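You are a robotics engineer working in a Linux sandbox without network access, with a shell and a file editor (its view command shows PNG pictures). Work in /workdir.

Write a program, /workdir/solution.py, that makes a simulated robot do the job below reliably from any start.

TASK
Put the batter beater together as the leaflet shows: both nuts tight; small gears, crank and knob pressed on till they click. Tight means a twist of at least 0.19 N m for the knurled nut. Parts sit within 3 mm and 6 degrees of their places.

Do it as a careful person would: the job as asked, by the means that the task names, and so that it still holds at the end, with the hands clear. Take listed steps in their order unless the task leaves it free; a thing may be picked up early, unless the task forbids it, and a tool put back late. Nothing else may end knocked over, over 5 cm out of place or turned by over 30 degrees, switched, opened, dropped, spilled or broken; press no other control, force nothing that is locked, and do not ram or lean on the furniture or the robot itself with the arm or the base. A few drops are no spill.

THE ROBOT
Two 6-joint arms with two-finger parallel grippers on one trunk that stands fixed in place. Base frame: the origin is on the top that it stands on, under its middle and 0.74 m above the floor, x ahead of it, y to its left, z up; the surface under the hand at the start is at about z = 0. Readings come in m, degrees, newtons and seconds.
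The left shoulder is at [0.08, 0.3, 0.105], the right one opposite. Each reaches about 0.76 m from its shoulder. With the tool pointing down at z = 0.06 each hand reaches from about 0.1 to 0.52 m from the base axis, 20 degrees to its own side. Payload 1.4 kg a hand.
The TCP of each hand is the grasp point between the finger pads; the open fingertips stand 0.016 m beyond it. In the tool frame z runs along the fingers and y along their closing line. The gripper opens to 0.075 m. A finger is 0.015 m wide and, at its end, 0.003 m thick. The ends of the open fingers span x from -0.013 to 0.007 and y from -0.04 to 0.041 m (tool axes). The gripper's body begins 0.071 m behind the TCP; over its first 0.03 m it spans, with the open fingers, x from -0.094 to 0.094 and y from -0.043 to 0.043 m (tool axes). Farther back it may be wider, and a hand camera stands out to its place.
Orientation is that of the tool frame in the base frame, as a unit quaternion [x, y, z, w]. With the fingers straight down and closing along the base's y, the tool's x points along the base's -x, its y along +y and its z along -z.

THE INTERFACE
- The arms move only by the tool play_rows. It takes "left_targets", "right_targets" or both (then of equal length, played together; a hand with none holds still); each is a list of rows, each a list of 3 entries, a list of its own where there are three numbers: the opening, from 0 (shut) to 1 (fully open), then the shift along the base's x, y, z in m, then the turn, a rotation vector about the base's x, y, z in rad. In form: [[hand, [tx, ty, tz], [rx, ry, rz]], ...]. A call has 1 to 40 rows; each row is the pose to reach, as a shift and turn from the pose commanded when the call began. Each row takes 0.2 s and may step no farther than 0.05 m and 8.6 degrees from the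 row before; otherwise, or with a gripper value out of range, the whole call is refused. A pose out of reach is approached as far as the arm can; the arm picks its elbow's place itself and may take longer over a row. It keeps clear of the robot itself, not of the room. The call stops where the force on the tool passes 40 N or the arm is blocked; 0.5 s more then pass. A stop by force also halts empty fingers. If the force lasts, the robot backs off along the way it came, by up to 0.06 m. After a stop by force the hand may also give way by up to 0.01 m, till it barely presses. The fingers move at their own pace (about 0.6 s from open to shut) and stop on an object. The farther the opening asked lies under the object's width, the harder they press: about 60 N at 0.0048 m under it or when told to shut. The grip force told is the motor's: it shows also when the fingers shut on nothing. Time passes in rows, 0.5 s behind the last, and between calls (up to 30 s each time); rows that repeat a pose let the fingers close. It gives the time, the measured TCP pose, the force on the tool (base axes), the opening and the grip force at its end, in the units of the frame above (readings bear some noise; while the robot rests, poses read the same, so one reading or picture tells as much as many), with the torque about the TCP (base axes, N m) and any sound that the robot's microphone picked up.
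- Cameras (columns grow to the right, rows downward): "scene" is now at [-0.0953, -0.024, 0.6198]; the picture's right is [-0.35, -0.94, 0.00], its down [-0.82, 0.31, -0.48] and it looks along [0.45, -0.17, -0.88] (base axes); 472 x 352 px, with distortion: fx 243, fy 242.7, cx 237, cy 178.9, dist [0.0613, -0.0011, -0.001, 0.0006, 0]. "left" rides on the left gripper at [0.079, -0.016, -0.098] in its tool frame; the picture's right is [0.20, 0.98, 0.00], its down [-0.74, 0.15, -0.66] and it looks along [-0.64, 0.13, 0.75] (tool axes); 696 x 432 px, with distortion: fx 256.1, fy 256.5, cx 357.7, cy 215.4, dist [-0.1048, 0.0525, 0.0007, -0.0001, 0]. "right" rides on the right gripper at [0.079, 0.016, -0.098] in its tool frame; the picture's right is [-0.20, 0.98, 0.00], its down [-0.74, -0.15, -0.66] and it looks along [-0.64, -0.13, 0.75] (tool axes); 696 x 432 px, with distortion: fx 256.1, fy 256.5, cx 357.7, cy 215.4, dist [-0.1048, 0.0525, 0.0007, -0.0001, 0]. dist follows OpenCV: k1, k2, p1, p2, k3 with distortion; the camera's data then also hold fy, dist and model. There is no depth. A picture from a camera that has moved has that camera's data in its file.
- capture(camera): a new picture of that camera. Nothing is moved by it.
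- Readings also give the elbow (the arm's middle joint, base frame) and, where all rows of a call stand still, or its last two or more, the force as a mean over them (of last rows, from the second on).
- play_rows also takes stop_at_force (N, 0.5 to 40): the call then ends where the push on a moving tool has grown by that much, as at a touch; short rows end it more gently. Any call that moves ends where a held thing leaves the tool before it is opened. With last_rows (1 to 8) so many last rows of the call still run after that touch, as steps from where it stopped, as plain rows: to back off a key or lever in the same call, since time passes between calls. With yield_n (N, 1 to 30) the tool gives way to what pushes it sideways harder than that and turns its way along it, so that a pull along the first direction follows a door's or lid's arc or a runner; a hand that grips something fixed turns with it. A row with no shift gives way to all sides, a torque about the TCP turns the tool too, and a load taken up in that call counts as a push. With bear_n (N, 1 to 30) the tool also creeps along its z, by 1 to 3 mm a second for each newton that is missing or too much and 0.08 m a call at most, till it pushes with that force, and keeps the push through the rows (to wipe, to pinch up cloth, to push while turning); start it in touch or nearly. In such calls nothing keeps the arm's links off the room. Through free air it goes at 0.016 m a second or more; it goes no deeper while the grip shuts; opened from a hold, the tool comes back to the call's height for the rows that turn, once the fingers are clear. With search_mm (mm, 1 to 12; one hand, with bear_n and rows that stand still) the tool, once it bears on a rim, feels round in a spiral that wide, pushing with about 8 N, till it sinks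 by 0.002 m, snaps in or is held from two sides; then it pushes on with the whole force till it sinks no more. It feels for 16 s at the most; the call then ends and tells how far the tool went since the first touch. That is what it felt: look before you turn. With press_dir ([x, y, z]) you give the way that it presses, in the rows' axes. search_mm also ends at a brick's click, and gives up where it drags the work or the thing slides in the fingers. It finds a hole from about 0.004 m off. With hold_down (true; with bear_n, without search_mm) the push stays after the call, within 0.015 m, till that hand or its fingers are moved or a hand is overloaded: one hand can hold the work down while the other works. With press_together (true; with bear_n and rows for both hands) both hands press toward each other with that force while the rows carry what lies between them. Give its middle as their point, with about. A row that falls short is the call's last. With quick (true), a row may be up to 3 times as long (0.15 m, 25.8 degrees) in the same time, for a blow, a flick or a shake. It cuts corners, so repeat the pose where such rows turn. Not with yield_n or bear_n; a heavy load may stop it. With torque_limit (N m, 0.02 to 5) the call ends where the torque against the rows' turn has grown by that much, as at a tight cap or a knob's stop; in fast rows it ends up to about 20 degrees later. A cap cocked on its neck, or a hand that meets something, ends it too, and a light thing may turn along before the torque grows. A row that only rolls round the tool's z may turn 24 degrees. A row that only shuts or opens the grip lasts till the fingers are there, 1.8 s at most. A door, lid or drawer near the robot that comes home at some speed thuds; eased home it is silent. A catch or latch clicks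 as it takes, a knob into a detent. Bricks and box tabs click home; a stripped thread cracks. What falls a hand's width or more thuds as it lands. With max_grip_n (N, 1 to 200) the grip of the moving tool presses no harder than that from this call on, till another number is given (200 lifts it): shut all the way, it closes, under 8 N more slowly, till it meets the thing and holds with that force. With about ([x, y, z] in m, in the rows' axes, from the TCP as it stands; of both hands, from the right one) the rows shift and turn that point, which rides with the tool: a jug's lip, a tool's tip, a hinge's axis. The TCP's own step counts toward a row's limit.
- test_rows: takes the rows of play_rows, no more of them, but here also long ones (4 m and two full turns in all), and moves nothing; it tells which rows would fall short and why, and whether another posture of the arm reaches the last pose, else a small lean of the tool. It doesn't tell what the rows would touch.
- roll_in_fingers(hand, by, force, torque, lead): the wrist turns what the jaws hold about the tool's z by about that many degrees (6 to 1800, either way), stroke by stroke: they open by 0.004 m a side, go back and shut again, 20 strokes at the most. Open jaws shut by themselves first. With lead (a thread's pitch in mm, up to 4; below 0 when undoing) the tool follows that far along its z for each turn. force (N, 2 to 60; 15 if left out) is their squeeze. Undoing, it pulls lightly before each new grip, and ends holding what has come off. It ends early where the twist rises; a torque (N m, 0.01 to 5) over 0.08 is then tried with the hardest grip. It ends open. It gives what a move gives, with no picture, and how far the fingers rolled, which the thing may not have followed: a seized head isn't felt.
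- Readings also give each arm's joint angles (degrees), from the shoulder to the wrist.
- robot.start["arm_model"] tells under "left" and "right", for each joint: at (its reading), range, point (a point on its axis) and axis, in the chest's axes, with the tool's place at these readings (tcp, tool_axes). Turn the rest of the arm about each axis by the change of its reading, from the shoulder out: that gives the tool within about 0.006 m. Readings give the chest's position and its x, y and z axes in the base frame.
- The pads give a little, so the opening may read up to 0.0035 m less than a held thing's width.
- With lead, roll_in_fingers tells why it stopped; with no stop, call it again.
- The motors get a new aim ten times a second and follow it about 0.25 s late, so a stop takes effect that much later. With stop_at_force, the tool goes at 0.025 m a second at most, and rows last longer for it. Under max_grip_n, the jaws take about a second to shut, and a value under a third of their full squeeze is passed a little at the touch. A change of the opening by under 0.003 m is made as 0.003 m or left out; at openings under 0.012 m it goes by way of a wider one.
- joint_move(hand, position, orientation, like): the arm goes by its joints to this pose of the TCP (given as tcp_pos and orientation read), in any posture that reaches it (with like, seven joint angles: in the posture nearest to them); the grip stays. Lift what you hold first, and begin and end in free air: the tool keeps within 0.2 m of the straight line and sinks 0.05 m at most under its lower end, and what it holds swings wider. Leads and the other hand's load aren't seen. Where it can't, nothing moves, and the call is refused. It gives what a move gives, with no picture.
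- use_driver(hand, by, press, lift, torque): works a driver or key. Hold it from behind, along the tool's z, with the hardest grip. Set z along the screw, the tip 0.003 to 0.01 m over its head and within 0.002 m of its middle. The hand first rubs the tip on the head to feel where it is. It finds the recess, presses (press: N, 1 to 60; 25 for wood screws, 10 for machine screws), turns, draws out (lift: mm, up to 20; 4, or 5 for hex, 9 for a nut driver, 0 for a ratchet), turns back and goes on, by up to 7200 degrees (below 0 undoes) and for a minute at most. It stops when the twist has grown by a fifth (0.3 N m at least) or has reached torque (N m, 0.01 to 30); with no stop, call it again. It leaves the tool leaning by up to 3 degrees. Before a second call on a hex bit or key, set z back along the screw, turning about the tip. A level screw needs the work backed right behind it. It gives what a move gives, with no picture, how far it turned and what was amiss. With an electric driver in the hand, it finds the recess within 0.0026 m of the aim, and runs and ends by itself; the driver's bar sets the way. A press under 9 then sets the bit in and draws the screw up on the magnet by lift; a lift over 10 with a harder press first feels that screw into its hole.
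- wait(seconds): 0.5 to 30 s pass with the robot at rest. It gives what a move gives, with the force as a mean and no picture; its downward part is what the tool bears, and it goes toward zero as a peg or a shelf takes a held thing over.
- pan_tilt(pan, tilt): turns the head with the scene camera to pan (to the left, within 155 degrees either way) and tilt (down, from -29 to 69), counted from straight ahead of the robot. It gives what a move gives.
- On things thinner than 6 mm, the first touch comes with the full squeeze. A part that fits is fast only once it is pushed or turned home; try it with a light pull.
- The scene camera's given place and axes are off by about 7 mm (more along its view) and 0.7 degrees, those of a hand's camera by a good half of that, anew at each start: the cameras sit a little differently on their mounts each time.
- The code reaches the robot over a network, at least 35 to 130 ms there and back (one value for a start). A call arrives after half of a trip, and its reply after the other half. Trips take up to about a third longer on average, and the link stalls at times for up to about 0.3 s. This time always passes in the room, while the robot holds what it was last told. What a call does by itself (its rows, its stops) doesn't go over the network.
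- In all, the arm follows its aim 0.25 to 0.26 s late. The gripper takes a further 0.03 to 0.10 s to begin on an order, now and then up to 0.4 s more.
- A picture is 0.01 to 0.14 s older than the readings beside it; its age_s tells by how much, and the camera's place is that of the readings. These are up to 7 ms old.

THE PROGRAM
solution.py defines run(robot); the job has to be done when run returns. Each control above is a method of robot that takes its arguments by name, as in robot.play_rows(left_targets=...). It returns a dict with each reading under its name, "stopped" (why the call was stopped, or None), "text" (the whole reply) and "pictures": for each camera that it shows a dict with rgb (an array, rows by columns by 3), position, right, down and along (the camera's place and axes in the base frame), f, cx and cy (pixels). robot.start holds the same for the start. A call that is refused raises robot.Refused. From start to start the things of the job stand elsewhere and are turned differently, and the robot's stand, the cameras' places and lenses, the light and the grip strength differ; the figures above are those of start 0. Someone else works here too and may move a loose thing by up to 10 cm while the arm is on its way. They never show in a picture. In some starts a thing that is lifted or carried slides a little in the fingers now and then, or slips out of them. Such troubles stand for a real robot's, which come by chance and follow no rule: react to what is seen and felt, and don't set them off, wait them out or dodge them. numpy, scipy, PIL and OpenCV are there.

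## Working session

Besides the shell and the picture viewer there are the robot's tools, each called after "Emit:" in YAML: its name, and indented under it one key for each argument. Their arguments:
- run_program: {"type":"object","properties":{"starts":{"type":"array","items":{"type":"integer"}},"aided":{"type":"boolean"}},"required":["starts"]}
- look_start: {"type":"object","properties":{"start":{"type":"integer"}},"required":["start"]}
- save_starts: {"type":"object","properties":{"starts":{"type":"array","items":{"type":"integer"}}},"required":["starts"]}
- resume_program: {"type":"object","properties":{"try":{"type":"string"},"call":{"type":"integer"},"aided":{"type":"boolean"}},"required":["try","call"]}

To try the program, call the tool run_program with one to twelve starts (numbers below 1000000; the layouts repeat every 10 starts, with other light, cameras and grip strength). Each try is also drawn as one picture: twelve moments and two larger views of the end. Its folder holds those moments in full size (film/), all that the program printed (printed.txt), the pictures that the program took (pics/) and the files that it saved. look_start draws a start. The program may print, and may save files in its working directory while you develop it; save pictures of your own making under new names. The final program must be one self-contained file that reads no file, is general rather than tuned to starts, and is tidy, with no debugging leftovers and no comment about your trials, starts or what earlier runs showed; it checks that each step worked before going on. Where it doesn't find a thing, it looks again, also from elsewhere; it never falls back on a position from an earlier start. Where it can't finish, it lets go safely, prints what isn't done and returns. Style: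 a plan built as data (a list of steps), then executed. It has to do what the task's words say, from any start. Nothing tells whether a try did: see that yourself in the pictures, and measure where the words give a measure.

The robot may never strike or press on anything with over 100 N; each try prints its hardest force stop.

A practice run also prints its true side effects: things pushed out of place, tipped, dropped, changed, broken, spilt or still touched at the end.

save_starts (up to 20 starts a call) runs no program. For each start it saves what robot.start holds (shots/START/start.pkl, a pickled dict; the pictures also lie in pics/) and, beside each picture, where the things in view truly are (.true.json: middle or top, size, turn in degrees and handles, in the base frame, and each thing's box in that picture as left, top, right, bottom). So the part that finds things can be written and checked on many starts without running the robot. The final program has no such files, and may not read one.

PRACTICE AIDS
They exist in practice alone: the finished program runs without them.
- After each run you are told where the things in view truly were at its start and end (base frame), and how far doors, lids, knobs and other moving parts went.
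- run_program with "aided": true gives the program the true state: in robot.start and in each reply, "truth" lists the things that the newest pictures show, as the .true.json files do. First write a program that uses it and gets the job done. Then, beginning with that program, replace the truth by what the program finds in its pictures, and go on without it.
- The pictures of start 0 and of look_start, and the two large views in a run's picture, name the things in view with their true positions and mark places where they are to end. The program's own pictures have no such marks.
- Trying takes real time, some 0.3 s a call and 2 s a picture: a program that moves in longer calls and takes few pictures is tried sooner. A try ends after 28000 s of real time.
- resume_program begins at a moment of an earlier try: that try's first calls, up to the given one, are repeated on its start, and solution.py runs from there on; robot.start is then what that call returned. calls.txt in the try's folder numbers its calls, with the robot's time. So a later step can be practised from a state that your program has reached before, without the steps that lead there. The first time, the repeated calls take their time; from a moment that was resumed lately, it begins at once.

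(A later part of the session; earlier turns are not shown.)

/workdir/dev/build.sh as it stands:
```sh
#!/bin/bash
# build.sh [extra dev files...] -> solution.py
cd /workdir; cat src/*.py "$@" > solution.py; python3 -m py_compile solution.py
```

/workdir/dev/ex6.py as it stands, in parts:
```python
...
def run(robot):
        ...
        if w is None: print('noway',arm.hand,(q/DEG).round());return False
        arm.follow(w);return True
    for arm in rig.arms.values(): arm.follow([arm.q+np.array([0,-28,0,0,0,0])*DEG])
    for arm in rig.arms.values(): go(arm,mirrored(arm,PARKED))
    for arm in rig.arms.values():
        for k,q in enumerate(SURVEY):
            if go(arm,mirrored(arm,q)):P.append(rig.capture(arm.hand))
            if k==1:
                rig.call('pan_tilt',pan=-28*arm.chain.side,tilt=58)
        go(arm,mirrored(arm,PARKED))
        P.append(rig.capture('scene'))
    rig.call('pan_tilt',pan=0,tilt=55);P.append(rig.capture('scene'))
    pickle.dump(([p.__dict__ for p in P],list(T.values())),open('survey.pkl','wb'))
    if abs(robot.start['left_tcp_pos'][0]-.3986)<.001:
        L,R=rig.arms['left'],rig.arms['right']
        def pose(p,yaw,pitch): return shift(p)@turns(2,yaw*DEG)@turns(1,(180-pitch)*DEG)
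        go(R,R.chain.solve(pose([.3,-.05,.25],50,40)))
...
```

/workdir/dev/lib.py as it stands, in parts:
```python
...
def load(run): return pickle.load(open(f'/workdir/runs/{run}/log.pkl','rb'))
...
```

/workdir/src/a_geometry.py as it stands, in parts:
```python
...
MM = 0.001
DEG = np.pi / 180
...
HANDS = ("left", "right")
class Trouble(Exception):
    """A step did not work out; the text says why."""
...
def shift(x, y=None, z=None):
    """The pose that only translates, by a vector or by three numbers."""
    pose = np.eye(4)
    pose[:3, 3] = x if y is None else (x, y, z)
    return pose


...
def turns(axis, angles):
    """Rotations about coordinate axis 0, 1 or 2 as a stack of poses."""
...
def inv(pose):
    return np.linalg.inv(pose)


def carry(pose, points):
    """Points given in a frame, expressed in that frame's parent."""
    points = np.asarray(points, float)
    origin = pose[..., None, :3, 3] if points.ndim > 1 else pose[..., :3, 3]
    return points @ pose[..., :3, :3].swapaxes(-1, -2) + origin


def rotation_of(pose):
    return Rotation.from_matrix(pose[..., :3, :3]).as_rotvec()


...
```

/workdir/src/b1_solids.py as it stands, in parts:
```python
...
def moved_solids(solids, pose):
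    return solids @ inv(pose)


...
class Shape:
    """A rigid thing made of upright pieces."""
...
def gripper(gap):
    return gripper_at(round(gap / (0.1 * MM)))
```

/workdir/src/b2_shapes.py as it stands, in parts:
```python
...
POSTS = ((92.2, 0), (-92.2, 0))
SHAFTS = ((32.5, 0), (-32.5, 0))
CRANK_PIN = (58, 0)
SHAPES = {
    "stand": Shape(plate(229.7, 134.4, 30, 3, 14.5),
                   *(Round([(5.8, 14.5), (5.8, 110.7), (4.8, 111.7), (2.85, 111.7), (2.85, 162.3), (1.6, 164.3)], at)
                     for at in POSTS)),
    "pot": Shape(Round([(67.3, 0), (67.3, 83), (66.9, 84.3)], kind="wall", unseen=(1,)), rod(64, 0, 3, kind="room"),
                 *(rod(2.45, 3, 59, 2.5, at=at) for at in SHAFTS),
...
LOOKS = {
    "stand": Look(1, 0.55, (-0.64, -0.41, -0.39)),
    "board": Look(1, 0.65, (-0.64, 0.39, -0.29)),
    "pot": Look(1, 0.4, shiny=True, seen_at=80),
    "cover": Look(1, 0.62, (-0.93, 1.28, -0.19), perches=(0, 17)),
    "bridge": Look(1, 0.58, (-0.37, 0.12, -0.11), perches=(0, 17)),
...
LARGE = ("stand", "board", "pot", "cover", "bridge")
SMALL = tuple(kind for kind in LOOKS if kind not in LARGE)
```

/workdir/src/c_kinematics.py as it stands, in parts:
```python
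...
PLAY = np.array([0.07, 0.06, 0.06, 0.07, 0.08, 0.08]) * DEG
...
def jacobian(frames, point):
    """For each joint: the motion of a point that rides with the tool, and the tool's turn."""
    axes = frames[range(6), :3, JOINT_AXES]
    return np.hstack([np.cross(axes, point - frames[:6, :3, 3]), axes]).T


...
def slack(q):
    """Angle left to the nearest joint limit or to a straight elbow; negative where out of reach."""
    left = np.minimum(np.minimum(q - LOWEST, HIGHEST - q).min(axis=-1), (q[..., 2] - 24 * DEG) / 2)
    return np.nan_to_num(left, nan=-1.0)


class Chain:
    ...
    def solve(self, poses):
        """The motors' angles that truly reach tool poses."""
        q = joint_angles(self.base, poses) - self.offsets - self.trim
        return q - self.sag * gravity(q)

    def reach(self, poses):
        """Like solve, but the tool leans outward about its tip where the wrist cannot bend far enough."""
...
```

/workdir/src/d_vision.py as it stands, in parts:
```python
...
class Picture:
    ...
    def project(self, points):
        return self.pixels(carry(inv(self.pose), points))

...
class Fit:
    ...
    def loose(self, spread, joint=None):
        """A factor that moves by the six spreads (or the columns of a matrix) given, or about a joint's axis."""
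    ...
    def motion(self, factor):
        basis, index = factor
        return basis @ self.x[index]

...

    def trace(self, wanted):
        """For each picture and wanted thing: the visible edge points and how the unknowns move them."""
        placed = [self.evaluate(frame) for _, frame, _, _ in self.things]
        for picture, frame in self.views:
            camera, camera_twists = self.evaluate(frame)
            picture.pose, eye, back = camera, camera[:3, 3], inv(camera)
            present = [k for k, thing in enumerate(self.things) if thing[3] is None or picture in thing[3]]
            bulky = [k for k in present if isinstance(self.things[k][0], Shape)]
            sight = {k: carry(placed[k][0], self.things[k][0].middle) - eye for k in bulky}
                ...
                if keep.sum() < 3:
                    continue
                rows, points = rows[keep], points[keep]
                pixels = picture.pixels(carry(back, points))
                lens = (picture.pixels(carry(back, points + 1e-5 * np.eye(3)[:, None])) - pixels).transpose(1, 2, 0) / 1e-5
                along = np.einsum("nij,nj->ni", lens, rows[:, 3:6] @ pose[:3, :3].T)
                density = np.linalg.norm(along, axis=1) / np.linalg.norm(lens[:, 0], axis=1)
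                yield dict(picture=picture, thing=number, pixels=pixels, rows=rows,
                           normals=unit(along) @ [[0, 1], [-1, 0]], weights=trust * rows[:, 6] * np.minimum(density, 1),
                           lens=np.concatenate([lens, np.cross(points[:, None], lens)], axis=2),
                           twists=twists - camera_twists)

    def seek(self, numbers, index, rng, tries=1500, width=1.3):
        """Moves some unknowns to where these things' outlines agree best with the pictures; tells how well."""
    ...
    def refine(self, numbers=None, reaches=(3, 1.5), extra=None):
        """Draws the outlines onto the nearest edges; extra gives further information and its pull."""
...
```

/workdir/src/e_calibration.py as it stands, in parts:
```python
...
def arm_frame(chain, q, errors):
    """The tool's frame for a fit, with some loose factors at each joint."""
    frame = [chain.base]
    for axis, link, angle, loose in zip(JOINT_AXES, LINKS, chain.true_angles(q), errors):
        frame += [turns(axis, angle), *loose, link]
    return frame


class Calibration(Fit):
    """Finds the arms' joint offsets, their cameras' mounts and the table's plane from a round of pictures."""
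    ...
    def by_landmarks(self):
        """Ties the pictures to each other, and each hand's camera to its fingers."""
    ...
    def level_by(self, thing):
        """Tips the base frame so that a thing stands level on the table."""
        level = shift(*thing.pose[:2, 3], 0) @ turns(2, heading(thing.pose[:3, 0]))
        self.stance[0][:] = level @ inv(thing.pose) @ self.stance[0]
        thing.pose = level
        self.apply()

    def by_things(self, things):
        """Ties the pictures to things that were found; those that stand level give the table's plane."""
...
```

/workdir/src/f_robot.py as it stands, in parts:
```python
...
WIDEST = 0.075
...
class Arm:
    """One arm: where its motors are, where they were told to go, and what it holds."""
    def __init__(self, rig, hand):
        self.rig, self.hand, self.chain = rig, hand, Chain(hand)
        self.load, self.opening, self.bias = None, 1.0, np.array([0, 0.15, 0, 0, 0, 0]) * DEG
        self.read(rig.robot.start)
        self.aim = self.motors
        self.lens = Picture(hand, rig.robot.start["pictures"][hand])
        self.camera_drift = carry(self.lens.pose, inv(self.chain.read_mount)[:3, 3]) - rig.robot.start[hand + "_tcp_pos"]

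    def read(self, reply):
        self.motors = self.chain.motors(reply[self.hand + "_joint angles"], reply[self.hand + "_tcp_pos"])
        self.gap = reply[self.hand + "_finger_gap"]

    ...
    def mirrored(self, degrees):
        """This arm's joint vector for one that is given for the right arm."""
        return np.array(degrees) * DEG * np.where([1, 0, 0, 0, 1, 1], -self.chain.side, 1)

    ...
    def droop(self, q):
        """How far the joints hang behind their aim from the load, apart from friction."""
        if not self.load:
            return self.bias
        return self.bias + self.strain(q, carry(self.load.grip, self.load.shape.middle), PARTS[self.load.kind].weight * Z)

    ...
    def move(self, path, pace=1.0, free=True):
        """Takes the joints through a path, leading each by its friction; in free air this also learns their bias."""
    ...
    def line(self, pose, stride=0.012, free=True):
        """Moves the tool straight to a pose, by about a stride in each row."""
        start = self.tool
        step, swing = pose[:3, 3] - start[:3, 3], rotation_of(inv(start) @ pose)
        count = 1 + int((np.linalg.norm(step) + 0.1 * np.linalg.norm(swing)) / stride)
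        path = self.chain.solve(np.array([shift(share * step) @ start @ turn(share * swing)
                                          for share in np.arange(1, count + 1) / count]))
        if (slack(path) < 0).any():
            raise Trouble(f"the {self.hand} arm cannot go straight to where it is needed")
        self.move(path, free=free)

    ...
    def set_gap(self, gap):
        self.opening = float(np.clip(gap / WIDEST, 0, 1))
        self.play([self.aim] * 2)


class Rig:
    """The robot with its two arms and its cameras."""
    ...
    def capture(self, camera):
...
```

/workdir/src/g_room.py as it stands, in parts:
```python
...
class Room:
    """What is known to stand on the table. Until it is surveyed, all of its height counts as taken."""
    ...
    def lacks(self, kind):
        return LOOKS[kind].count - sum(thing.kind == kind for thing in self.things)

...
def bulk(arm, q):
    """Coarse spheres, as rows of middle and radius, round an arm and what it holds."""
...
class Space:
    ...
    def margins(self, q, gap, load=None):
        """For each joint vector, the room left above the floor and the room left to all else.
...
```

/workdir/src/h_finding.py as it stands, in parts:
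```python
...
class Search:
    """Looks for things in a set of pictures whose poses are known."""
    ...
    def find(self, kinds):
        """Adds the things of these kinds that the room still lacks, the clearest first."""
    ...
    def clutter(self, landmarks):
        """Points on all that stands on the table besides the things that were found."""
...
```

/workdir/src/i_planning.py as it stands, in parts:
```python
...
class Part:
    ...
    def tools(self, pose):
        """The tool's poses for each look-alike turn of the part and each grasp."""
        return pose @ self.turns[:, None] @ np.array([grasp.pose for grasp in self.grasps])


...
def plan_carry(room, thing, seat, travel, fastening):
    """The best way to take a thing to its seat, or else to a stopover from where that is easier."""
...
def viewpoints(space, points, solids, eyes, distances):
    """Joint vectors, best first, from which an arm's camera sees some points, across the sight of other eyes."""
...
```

```bash
cd /workdir && cat > src/j_looking.py <<'E'


# ---------------------------------------------------------------- looking closely

class Glance(Fit):
    """Fresh pictures from the hands' cameras, fitted to a few things of which the place is about known."""

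    def __init__(self, rig, pictures, focus):
        super().__init__()
        self.rig, self.focus = rig, cKDTree(focus)
        self.tools, self.unknowns, self.frames, self.numbers = {}, {}, {}, {}
        for picture in pictures:
            chain, first = rig.chains[picture.camera], len(self.x)
            errors = [[self.loose(3 * play, joint)] for joint, play in enumerate(PLAY)]
            tool = arm_frame(chain, picture.joints[picture.camera], errors) + [self.loose([0.7 * MM] * 3 + [0.1 * DEG] * 3)]
            self.tools[picture.camera], self.unknowns[picture] = tool, np.arange(first, len(self.x))
            self.view(picture, tool + [chain.mount])

    def attention(self, points):
        return 0.15 + 1 / (1 + (self.focus.query(points)[0] / 0.035) ** 2)

    def add(self, thing, frame, about, spread):
        """Adds a thing whose frame may move by some spreads about a pose in it."""
        factor = self.loose(spread)
        self.frames[thing], self.unknowns[thing] = frame + [about, factor, inv(about)], factor[1]
        self.numbers[thing] = self.thing(thing.shape, self.frames[thing])

    def add_built(self, built):
        """Adds the beater as far as it is built, and sets each picture right by it."""
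        stand = built[0]
        self.add(stand, [stand.pose], np.eye(4), [1.5 * MM, 1.5 * MM, 0.3 * MM, 0.1 * DEG, 0.1 * DEG, 0.7 * DEG])
        for thing in built[1:]:
            tilt = min(0.6 * MM / thing.shape.radius, 1.2 * DEG)
            swing = 0 if thing.shape.is_round else 4 * DEG if thing.kind == "crank" else tilt
            self.add(thing, self.frames[thing.base] + [thing.seat], np.eye(4), [0.4 * MM] * 3 + [tilt, tilt, swing])
        views, rng = self.views, np.random.default_rng(0)
        for view in views:
            self.views = [view]
            self.seek([self.numbers[thing] for thing in built], self.unknowns[view[0]], rng, width=1.5)
        self.views = views
        self.refine(None, (3,))

    def add_held(self, arm, doubt):
        """Adds what an arm holds; it can slide and turn mainly between the fingers' faces."""
        thing, grasp = arm.load, arm.grasp
        swing = doubt * min(1.2 * MM / thing.shape.radius + 1 * DEG, 4 * DEG)
        self.add(thing, self.tools[arm.hand] + [thing.grip], inv(thing.grip) @ shift(grasp.touch),
                 [doubt * MM, 0.4 * MM, doubt * MM, swing / 2, swing, swing / 2])

    def add_lying(self, thing, doubt):
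        """Adds a thing that lies about where it was seen before."""
        lever = max(thing.shape.radius, 0.015)
        swing = 0 if thing.shape.is_round and abs(thing.pose[2, 2]) > 0.99 else doubt / lever
        self.add(thing, [thing.pose], inv(thing.pose) @ shift(thing.middle), [doubt, doubt, 0.5 * MM] + [0.5 * MM / lever] * 2 + [swing])

    def locate(self, thing):
        """Fits everything, this thing with a wider search; tells how clearly it shows, with 1 as usual."""
        self.seek([self.numbers[thing]], self.unknowns[thing], np.random.default_rng(0))
        self.refine(None, (3, 2, 1.5))
        return self.clearness(thing)

    def clearness(self, thing):
        support, mass = self.support(self.numbers[thing])
        return support * mass / (mass + 8) / LOOKS[thing.kind].outline

    def where(self, thing, arm=None):
        """A thing's pose; with an arm, as that arm has to take it in order to meet the thing."""
        pose = self.pose(self.frames[thing])
        return pose if arm is None else arm.tool @ inv(self.pose(self.tools[arm.hand])) @ pose
E
cat > src/k_job.py <<'E'


# ---------------------------------------------------------------- doing the job

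PARKED = (-60, -35, 105, 75, 0, 0)
SURVEY = ((45, 31, 60, 80, 57, -108), (72, -40, 129, 83, 54, -99), (41, 6, 77, 76, 2, -107), (-51, -18, 97, 74, 20, -81),
          (61, 3, 66, 83, -5, 95), (4, -22, 126, 17, -59, 107), (-50, 35, 55, 66, -51, 108), (-28, 14, 78, 85, -60, 76),
          (-62, 0, 100, 71, -48, 101), (-67, -23, 106, 84, -19, 111))
SHOULDER = np.eye(6)[1]


class Lost(Trouble):
    """A thing is not where it was thought to be."""

    def __init__(self, thing):
        super().__init__(f"the {thing.kind} is not where it was")
        self.thing = thing


class Job:
    """Carries out the steps of a plan."""

    def __init__(self, robot):
        self.rig = Rig(robot)
        self.room = Room(self.rig)
        self.built = {}

    # ---- moving

    def go(self, arm, *goals):
        """Takes an arm to the first of some joint vectors to which there is a way."""
        space = self.room.space(arm)
        for goal in goals:
            path = space.way(goal)
            if path is not None:
                return arm.move(path)
        raise Trouble(f"the {arm.hand} arm finds no way")

    def park(self, arm):
        if np.abs(arm.q - arm.mirrored(PARKED)).max() > 5 * DEG:
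            self.go(arm, arm.mirrored(PARKED))

    # ---- finding things

    def survey(self):
        """Looks round with all cameras, calibrates the arms and finds the things."""
        rig, room, pictures = self.rig, self.room, []
        for arm in rig.arms.values():
            arm.move([arm.q - 28 * DEG * SHOULDER])
        for arm in rig.arms.values():
            self.park(arm)
        for arm in rig.arms.values():
            for degrees in SURVEY:
                path = room.space(arm).way(arm.mirrored(degrees))
                if path is not None:
                    arm.move(path)
                    pictures.append(rig.capture(arm.hand))
            self.park(arm)
        for pan, tilt in ((-28, 58), (28, 58), (0, 55)):
            rig.call("pan_tilt", pan=pan, tilt=tilt)
            pictures.append(rig.capture("scene"))
        room.level, room.far_side = 0, 0.72
        calibration = Calibration(rig.chains, pictures)
        calibration.by_landmarks()
        Search(room, pictures).find(["stand"])
        if room.lacks("stand"):
            raise Trouble("the stand was not found")
        self.built["stand"] = room.first("stand")
        calibration.level_by(self.built["stand"])
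        for kinds in (LARGE, SMALL, SMALL):
            if any(map(room.lacks, kinds)):
                Search(room, pictures).find(kinds)
                calibration.by_things(room.things)
        room.clutter = Search(room, pictures).clutter(calibration.landmarks.points([picture.pose for picture in pictures]))

    def watch(self, arm, step, seat):
        """Brings the other arm's camera to where it sees a part meet its pins."""
        watcher, thing = self.rig.other(arm), arm.load
        ring = carry(turns(2, np.arange(8) * np.pi / 4), 0.009 * X)
        tips = carry(shift(step.travel * Z) @ seat, step.holes)
        points = (tips[:, None, None] + ring[:, None] + np.array([-0.009, 0.002])[:, None] * Z).reshape(-1, 3)
        held = carry(arm.tool @ thing.grip, thing.shape.sparse)
        solids = [moved_solids(other.shape.solids, other.pose) for other in self.built.values()]
        solids += [moved_solids(gripper(arm.gap).solids, arm.tool), moved_solids(thing.shape.solids, arm.tool @ thing.grip)]
        space = self.room.space(watcher, besides=held)
        sweep = arm.chain.reach(np.array([shift(rise * Z) @ seat @ inv(thing.grip) for rise in (0, step.travel + 0.03)]))
        space.robot = np.vstack([space.robot] + [bulk(arm, q) for q in sweep if slack(q) > 0])
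        near = 0.09 + 0.6 * np.ptp(tips, axis=0).max()
        views = viewpoints(space, points, np.concatenate(solids), [(arm.tool @ arm.chain.mount)[:3, 3]], (near, near + 0.14))
        self.go(watcher, *views[:6])

    def glance(self, focus):
        """Both hands' pictures of the beater as far as it is built."""
        glance = Glance(self.rig, [self.rig.capture(hand) for hand in HANDS], focus)
        glance.add_built(list(self.built.values()))
        return glance

    def sight(self, arm, step, seat):
        """Looks at a held part and its pins; gives its seat as the arm has to take it."""
        thing, base = arm.load, self.built[step.on]
        glance = self.glance(carry(arm.tool @ thing.grip, step.holes))
        glance.add_held(arm, 1.5)
        if glance.locate(thing) < 0.45:
            raise Lost(thing)
        thing.grip = inv(arm.tool) @ glance.where(thing, arm)
        seat = glance.where(base, arm) @ inv(base.pose) @ seat
        for other in self.built.values():
            other.pose = glance.where(other)
        return seat

    # ---- handling parts

    def take(self, arm, thing, grasp, rise):
        """Goes over a thing, looks at it and shuts the fingers on it."""
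        space = self.room.space(arm, [thing], alone=True)
        q = arm.chain.solve(thing.pose @ grasp.pose)[None]
        gaps = grasp.width + np.array([14, 11, 8, 6]) * MM
        spare = np.array([space.margins(q, gap)[1, 0] for gap in gaps])
        arm.set_gap(min(gaps[spare >= min(spare[-1], 4 * MM) - 0.5 * MM][0], WIDEST))
        self.go(arm, arm.chain.reach(shift(rise * Z) @ thing.pose @ grasp.pose))
        glance = Glance(self.rig, [self.rig.capture(arm.hand)], carry(thing.pose @ grasp.pose, [grasp.touch]))
        glance.add_lying(thing, 3 * MM)
        if glance.locate(thing) < 0.55:
            raise Lost(thing)
        thing.pose, pose = glance.where(thing), glance.where(thing, arm)
        arm.line(shift(4 * MM * Z) @ pose @ grasp.pose)
        arm.settle(shift(3 * MM * Z) @ pose @ grasp.pose, grasp.touch, 0.03, 1.0 * MM)
        arm.line(pose @ grasp.pose, free=False)
        grip = inv(arm.tool) @ pose
        arm.set_gap(0)
        if arm.gap < 0.6 * grasp.width - 3 * MM:
            arm.set_gap(grasp.span + 8 * MM)
            arm.line(shift(rise * Z) @ arm.tool)
            raise Lost(thing)
        thing.grip = shift((grasp.touch - carry(grip @ grasp.pose, grasp.touch)) * Y) @ grip
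        arm.load, arm.grasp = thing, grasp

    def lift(self, arm, rise):
        """Lifts what an arm has taken, and looks how it lies in the fingers."""
        thing = arm.load
        arm.line(shift(rise * Z) @ arm.tool)
        glance = Glance(self.rig, [self.rig.capture(arm.hand)], carry(arm.tool, [arm.grasp.touch]))
        glance.add_held(arm, 2)
        if glance.locate(thing) < 0.45:
            raise Lost(thing)
        thing.grip = inv(arm.tool) @ glance.where(thing, arm)

    def let_go(self, arm, rise):
        """Takes the strain off an arm, opens its fingers and lifts it clear."""
        thing, pose = arm.load, arm.tool @ arm.load.grip
        arm.play([arm.q + arm.droop(arm.q)])
        arm.load, thing.grip, thing.pose = None, None, pose
        arm.set_gap(max(arm.grasp.span, arm.gap) + 9 * MM)
        arm.line(shift(rise * Z) @ arm.tool)

    def put_down(self, arm, pose):
        thing = arm.load
        self.go(arm, arm.chain.reach(shift(ABOVE * Z) @ pose @ inv(thing.grip)))
        arm.line(shift(4 * MM * Z) @ pose @ inv(thing.grip))
        arm.line(shift(-1.5 * MM * Z) @ pose @ inv(thing.grip), 3 * MM, free=False)
        self.let_go(arm, ABOVE)
        thing.pose = pose

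    def height(self, arm, step, seat):
        """How far a held part's holes are above where they belong."""
        return np.max((carry(arm.tool @ arm.load.grip, step.holes) - carry(seat, step.holes))[:, 2])

    def align(self, arm, step, seat, tolerance):
        """Hovers so that the shoulder alone can bring a part onto its pins; gives the shoulder's turn per length."""
        point = carry(arm.load.grip, step.holes.mean(axis=0))
        q = arm.chain.reach(shift((step.travel - 1 * MM) * Z) @ seat @ inv(arm.load.grip))
        frames = arm.chain.frames(q)
        sink = -SHOULDER / jacobian(frames, carry(frames[6], point))[2, 1]
        lever = 0.015 + 0.6 * np.ptp(step.holes[:, 0]) / 2
        arm.settle(arm.chain.tool(q - HOVER * sink), point, lever, tolerance)
        return sink

    def set_on(self, arm, step, seat):
        """Threads a held part onto its pins and lowers it till it rests."""
        thing = arm.load
        hover = shift((step.travel + 2 * HOVER) * Z) @ seat @ inv(thing.grip)
        self.go(arm, arm.chain.reach(hover))
        self.watch(arm, step, seat)
        for tolerance in (0.8 * MM, 0.4 * MM):
            local = self.sight(arm, step, self.built[step.on].pose @ self.offset)
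            sink = self.align(arm, step, local, tolerance)
        arm.move([arm.q + (HOVER + 3 * MM) * sink], free=False)
        if step.fastening != "screw":
            arm.line(shift(-3 * MM * Z) @ local @ inv(thing.grip), 5 * MM, free=False)
        return local
E
python3 - <<'E'
def sub(f,a,b):
    s=open(f).read(); assert s.count(a)==1,(f,a,s.count(a)); open(f,'w').write(s.replace(a,b))
sub('src/d_vision.py','weights=trust * rows[:, 6] * np.minimum(density, 1),','\n                           weights=trust * rows[:, 6] * np.minimum(density, 1) * self.attention(points),')
sub('src/d_vision.py','[-1, 0]], \n','[-1, 0]],\n')
sub('src/d_vision.py','''    def trace(self, wanted):''','''    def attention(self, points):
        """How much edges at these points of the room count."""
        return 1.0

    def trace(self, wanted):''')
sub('src/f_robot.py','path = self.chain.solve(np.array([shift','path = self.chain.reach(np.array([shift')
sub('src/f_robot.py','self.load, self.opening, self.bias = None, 1.0,','self.load = self.grasp = None\n        self.opening, self.bias = 1.0,')
E
cat > src/l_plan.py <<'E'


# ---------------------------------------------------------------- the plan

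class Step:
    """One part to put on, in mm: what carries it, where its seat is on that, and how far it slides along its pins.

    holes are the points of the part that meet the pins' tips first.
    """

    def __init__(self, name, kind, on, at, travel, holes=((0, 0, 0),), fastening=None):
        self.name, self.kind, self.on, self.fastening = name, kind, on, fastening
        self.seat, self.travel, self.holes = shift(np.array(at) * MM), travel * MM, np.array(holes) * MM


PLAN = [
    Step("pot", "pot", "stand", (0, 0, 14.5), 82.1, [(*at, 67.7) for at in POSTS]),
    Step("first beater", "beater", "pot", (*SHAFTS[0], 3), 56),
    Step("second beater", "beater", "pot", (*SHAFTS[1], 3), 56),
    Step("bridge", "bridge", "stand", (0, 0, 111.7), 52.6, [(*at, 0) for at in POSTS]),
    Step("first small gear", "small gear", "first beater", (0, 0, 102.5), 11.2, fastening="press"),
    Step("second small gear", "small gear", "second beater", (0, 0, 102.5), 11.2, fastening="press"),
    Step("drive gear", "drive gear", "bridge", (0, 0, 8), 14.5),
    Step("first sleeve", "sleeve", "stand", (*POSTS[0], 119.7), 44.6),
    Step("second sleeve", "sleeve", "stand", (*POSTS[1], 119.7), 44.6),
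    Step("cover", "cover", "stand", (0, 0, 140.5), 23.8, [(*at, 0) for at in POSTS]),
    Step("first nut", "nut", "stand", (*POSTS[0], 147.9), 16.4, fastening="screw"),
    Step("second nut", "nut", "stand", (*POSTS[1], 147.9), 16.4, fastening="screw"),
    Step("crank", "crank", "drive gear", (0, 0, 35.8), 9.2, fastening="press"),
    Step("knob", "knob", "crank", (*CRANK_PIN, 11.1), 18.7, fastening="press"),
]
E
cat > dev/harness.py <<'E'


# ================================================================ DEV HARNESS
import os, pickle, time, sys, traceback
np.set_printoptions(precision=2, suppress=True, linewidth=200)
LOG = open('log.txt', 'w', buffering=1)
class Dev:
    calls = 0; t = 0; truth = {}; n = 0; t0 = time.time(); rec = []; tag = ''
def say(*a): print(f'[{Dev.calls} t{Dev.t:.0f} r{time.time()-Dev.t0:.0f}]', *a, file=LOG)
def mm(v): return np.round(np.asarray(v) * 1e3, 1)
def dev6(P): return f'{mm(P[:3,3])} {np.round(rotation_of(P)/DEG,1)}'
_call = Rig.call
def call(self, control, **a):
    Dev.calls += 1
    r = _call(self, control, **a)
    Dev.t = r.get('time_s', Dev.t)
    if r.get('truth'): Dev.truth = r['truth']
    if control != 'capture':
        odd = [l for l in r['text'].splitlines() if not l.startswith(('left_', 'right_', 'time_s', 'chest', 'head'))]
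        odd = ' / '.join(odd)
        if odd != getattr(Dev, 'odd', ''): say('TEXT', control, odd[:600])
        Dev.odd = odd
    return r
Rig.call = call
_play = Arm.play
def play(self, path, pace=1.0, **o):
    q0, a0, b = self.motors, self.aim, self.droop(self.q)
    try: return _play(self, path, pace, **o)
    finally: Dev.rec.append((Dev.calls, self.hand, q0, a0, np.array(path), b, self.motors, self.gap, self.load and self.load.kind))
Arm.play = play
_settle = Arm.settle
def settle(self, pose, point, lever, tol):
    c = Dev.calls; e0 = carry(pose, point) - carry(self.tool, point)
    _settle(self, pose, point, lever, tol)
    say(f'  settle {Dev.calls-c}x from {mm(e0)} to {mm(carry(pose, point) - carry(self.tool, point))} {np.round(rotation_of(pose @ inv(self.tool))/DEG,1)} bias {self.bias/DEG}')
Arm.settle = settle
def overlay(fit, picture, points, size=420):
    views = fit.views; fit.views = [v for v in views if v[0] is picture]
    tr = list(fit.trace(range(len(fit.things)))); fit.views = views
    px = picture.project(points); c = (px.min(0) + px.max(0)) / 2; h = max(np.ptp(px, axis=0).max() / 2 + 30, 55); h = min(h, 350)
    s = size / (2 * h); x0, y0 = c - h
    i = cv2.warpAffine(np.ascontiguousarray(picture.rgb[..., ::-1]), np.array([[s, 0, -x0 * s], [0, s, -y0 * s]]), (size, size), flags=cv2.INTER_CUBIC)
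    i = (255 * (i / 255.) ** .8).astype(np.uint8)
    for t in tr:
        for p, r in zip(t['pixels'], t['rows']):
            cv2.circle(i, tuple(int(v) for v in (p - [x0, y0]) * s * 16), 12, (0, 255, 0) if t['thing'] == len(fit.things) - 1 else (255, 0, 255), -1, cv2.LINE_AA, 4)
    return np.ascontiguousarray(i[::-1, ::-1])
_locate = Glance.locate
def locate(self, thing):
    t0 = time.process_time(); c = _locate(self, thing); Dev.n += 1
    pts = np.vstack([carry(self.where(thing), thing.shape.sparse), self.focus.data])
    ims = [overlay(self, p, pts) for p, _ in self.views]
    name = f'g{Dev.calls:04d}_{thing.kind.replace(" ", "")}'
    im = np.hstack(ims); cv2.putText(im, f'{name} {c:.2f}', (3, 14), 0, .5, (0, 255, 255), 1); cv2.imwrite(name + '.jpg', im)
    k = [f for f in self.frames[thing] if isinstance(f, tuple)][-1]; m = self.motion(k)
    cams = ' '.join(f"{p.camera[0]}{mm(self.pose(f)[:3,3] - (self.rig.chains[p.camera].tool(p.joints[p.camera]) @ self.rig.chains[p.camera].mount)[:3,3])}" for p, f in self.views)
    others = ' '.join(f'{t.kind[:3]}{self.clearness(t):.2f}' for t in self.numbers if t is not thing)
    say(f'  glance {thing.kind} {c:.2f} moved {mm(m[:3])} {np.round(m[3:]/DEG,1)} cams {cams} | {others}')
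    return c
Glance.locate = locate
class _P(pickle.Pickler):
    def persistent_id(self, o):
        if o is Dev.robot: return ('robot', 0)
        if isinstance(o, Shape): return ('shape', next(k for k, v in SHAPES.items() if v is o))
        if isinstance(o, Step): return ('step', o.name)
        if isinstance(o, type) and o.__module__ == Shape.__module__: return ('class', o.__name__)
class _U(pickle.Unpickler):
    def persistent_load(self, p):
        return Dev.robot if p[0] == 'robot' else SHAPES[p[1]] if p[0] == 'shape' else globals()[p[1]] if p[0] == 'class' else next(s for s in PLAN if s.name == p[1])
def save(job, tag=''):
    with open(f's{Dev.calls:04d}.pkl', 'wb') as f: _P(f).dump((job, Dev.calls))
    pickle.dump(Dev.rec, open('rec.pkl', 'wb')); say('SAVED', tag)
def start(robot, path=None):
    Dev.robot = robot
    if path is None: return Job(robot)
    job, Dev.calls = _U(open(path, 'rb')).load(); return job
def truths(kind=None):
    return ' '.join(f"{t['name'].split()[-1]}{mm(t['centre']).astype(int).tolist()}y{t.get('yaw')}t{t.get('tilt')}" for t in Dev.truth if 'centre' in t and t['centre'][2] > .045 and (kind is None or kind.split()[-1] in t['name']))
E
cat > dev/ex7.py <<'E'
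def place(job, step):
    room, rig = job.room, job.rig
    thing = next(t for t in room.things if t.kind == step.kind and t.base is None)
    base = job.built[step.on]
    way = plan_carry(room, thing, base.pose @ step.seat, step.travel, step.fastening)
    arm = way.arm; say('STEP', step.name, arm.hand, f'{way.cost:.1f} p{way.grasp.pitch/DEG:.0f}')
    job.park(rig.other(arm))
    thing.pose = thing.pose @ way.start_turn
    job.take(arm, thing, way.grasp, ABOVE); say('gap', mm(arm.gap))
    job.lift(arm, ABOVE)
    job.offset = step.seat @ way.end_turn
    local = job.set_on(arm, step, base.pose @ job.offset)
    say('height', mm(job.height(arm, step, local)), dev6(inv(local) @ arm.tool @ thing.grip))
    local = job.sight(arm, step, base.pose @ job.offset)
    say('seen height', mm(job.height(arm, step, local)), dev6(inv(local) @ arm.tool @ thing.grip))
    job.let_go(arm, ABOVE)
    g = job.glance(carry(base.pose @ job.offset, step.holes))
    g.add(thing, g.frames[base] + [job.offset], np.eye(4), [1.5*MM]*2+[3*MM]+[2*DEG]*3); g.locate(thing)
    thing.base, thing.seat, thing.pose = base, job.offset, g.where(thing); job.built[step.name] = thing
    say('TRUTH', truths())
def run(robot):
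    job = start(robot)
    try:
        job.survey(); save(job, 'survey'); say('lacks', [k for k in LOOKS if job.room.lacks(k)])
        for step in PLAN[:4]:
            place(job, step); save(job, step.name)
    except Exception:
        say(traceback.format_exc()); save(job); print('failed')
E
dev/build.sh dev/harness.py dev/ex7.py
```

```text
(no output)
```

Emit:
run_program:
  starts: [0,1]
  aided: true

```text
start 0: the program ran to its end; ended at 291 s after 195 calls; force stops 0; side effects: none; picture: runs/009_start0/film.png
truly, at the start (base frame, m): beater stand middle [0.264, -0.14, 0.082], turned -18.0 degrees; beating pot middle [0.246, 0.104, 0.043], turned -92.0 degrees; gear bridge middle [0.432, 0.105, 0.029], turned -90.0 degrees; drive gear middle [0.395, -0.526, 0.023], turned -6.0 degrees; gear cover middle [0.508, 0.105, 0.021], turned -90.0 degrees; wire beater middle [0.314, -0.292, 0.065], turned 141.0 degrees; spacer sleeve middle [0.175, -0.394, 0.011], turned -179.0 degrees; wire beater middle [0.491, -0.085, 0.057], turned 42.0 degrees; spacer sleeve middle [0.242, -0.447, 0.019], turned 54.0 degrees; crank arm middle [0.282, -0.569, 0.009], turned 34.0 degrees; crank knob middle [0.503, -0.505, 0.012], turned -98.0 degrees; small gear middle [0.36, 0.044, 0.009], turned 173.0 degrees; knurled nut middle [0.417, -0.375, 0.014], turned -174.0 degrees; small gear middle [0.189, -0.276, 0.009], turned 15.0 degrees; knurled nut middle [0.545, -0.412, 0.006], turned -141.0 degrees; short divider middle [0.288, -0.652, 0.051], turned 0.0 degrees
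truly, at the end (base frame, m): beater stand middle [0.264, -0.14, 0.082], turned -18.0 degrees; beating pot middle [0.263, -0.14, 0.059], turned -18.0 degrees; gear bridge middle [0.264, -0.14, 0.123], turned -18.0 degrees; drive gear middle [0.395, -0.526, 0.023], turned -6.0 degrees; gear cover middle [0.508, 0.105, 0.021], turned -90.0 degrees; wire beater middle [0.294, -0.15, 0.077], turned -176.0 degrees; spacer sleeve middle [0.175, -0.394, 0.011], turned -179.0 degrees; wire beater middle [0.233, -0.13, 0.077], turned 98.0 degrees; spacer sleeve middle [0.242, -0.447, 0.019], turned 54.0 degrees; crank arm middle [0.282, -0.569, 0.009], turned 34.0 degrees; crank knob middle [0.503, -0.505, 0.012], turned -98.0 degrees; small gear middle [0.36, 0.044, 0.009], turned 173.0 degrees; knurled nut middle [0.417, -0.375, 0.014], turned -174.0 degrees; small gear middle [0.189, -0.276, 0.009], turned 15.0 degrees; knurled nut middle [0.545, -0.412, 0.006], turned -141.0 degrees; beater parts board middle [0.373, -0.368, 0.018], turned -90.0 degrees

start 1: the program ran to its end; ended at 305 s after 198 calls; force stops 0; side effects: none; picture: runs/009_start1/film.png
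truly, at the start (base frame, m): beater stand middle [0.319, -0.069, 0.082], turned -88.0 degrees; beating pot middle [0.271, 0.236, 0.043], turned -119.0 degrees; gear bridge middle [0.432, 0.155, 0.029], turned -90.0 degrees; drive gear middle [0.488, -0.143, 0.023], turned -82.0 degrees; gear cover middle [0.508, 0.155, 0.021], turned -90.0 degrees; wire beater middle [0.359, -0.479, 0.057], turned -35.0 degrees; spacer sleeve middle [0.496, -0.01, 0.011], turned -13.0 degrees; wire beater middle [0.49, -0.48, 0.057], turned -90.0 degrees; spacer sleeve middle [0.461, -0.022, 0.011], turned 178.0 degrees; crank arm middle [0.299, -0.283, 0.017], turned 18.0 degrees; crank knob middle [0.273, -0.392, 0.02], turned 3.0 degrees; small gear middle [0.193, -0.224, 0.009], turned 82.0 degrees; knurled nut middle [0.431, -0.487, 0.006], turned 161.0 degrees; small gear middle [0.154, -0.032, 0.009], turned -40.0 degrees; knurled nut middle [0.202, -0.364, 0.006], turned 43.0 degrees; short divider middle [0.288, -0.602, 0.051], turned 0.0 degrees
truly, at the end (base frame, m): beater stand middle [0.319, -0.069, 0.082], turned -88.0 degrees; beating pot middle [0.32, -0.069, 0.059], turned -88.0 degrees; gear bridge middle [0.36, -0.074, 0.098], turned -89.0 degrees; drive gear middle [0.488, -0.143, 0.023], turned -82.0 degrees; gear cover middle [0.508, 0.155, 0.021], turned -90.0 degrees; wire beater middle [0.319, -0.037, 0.077], turned 29.0 degrees; spacer sleeve middle [0.496, -0.01, 0.011], turned -13.0 degrees; wire beater middle [0.321, -0.101, 0.077], turned -29.0 degrees; spacer sleeve middle [0.461, -0.022, 0.011], turned 178.0 degrees; crank arm middle [0.299, -0.283, 0.017], turned 18.0 degrees; crank knob middle [0.273, -0.392, 0.02], turned 3.0 degrees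; small gear middle [0.193, -0.224, 0.009], turned 82.0 degrees; knurled nut middle [0.431, -0.487, 0.006], turned 161.0 degrees; small gear middle [0.154, -0.032, 0.009], turned -40.0 degrees; knurled nut middle [0.202, -0.364, 0.006], turned 43.0 degrees; beater parts board middle [0.373, -0.318, 0.018], turned -90.0 degrees
```

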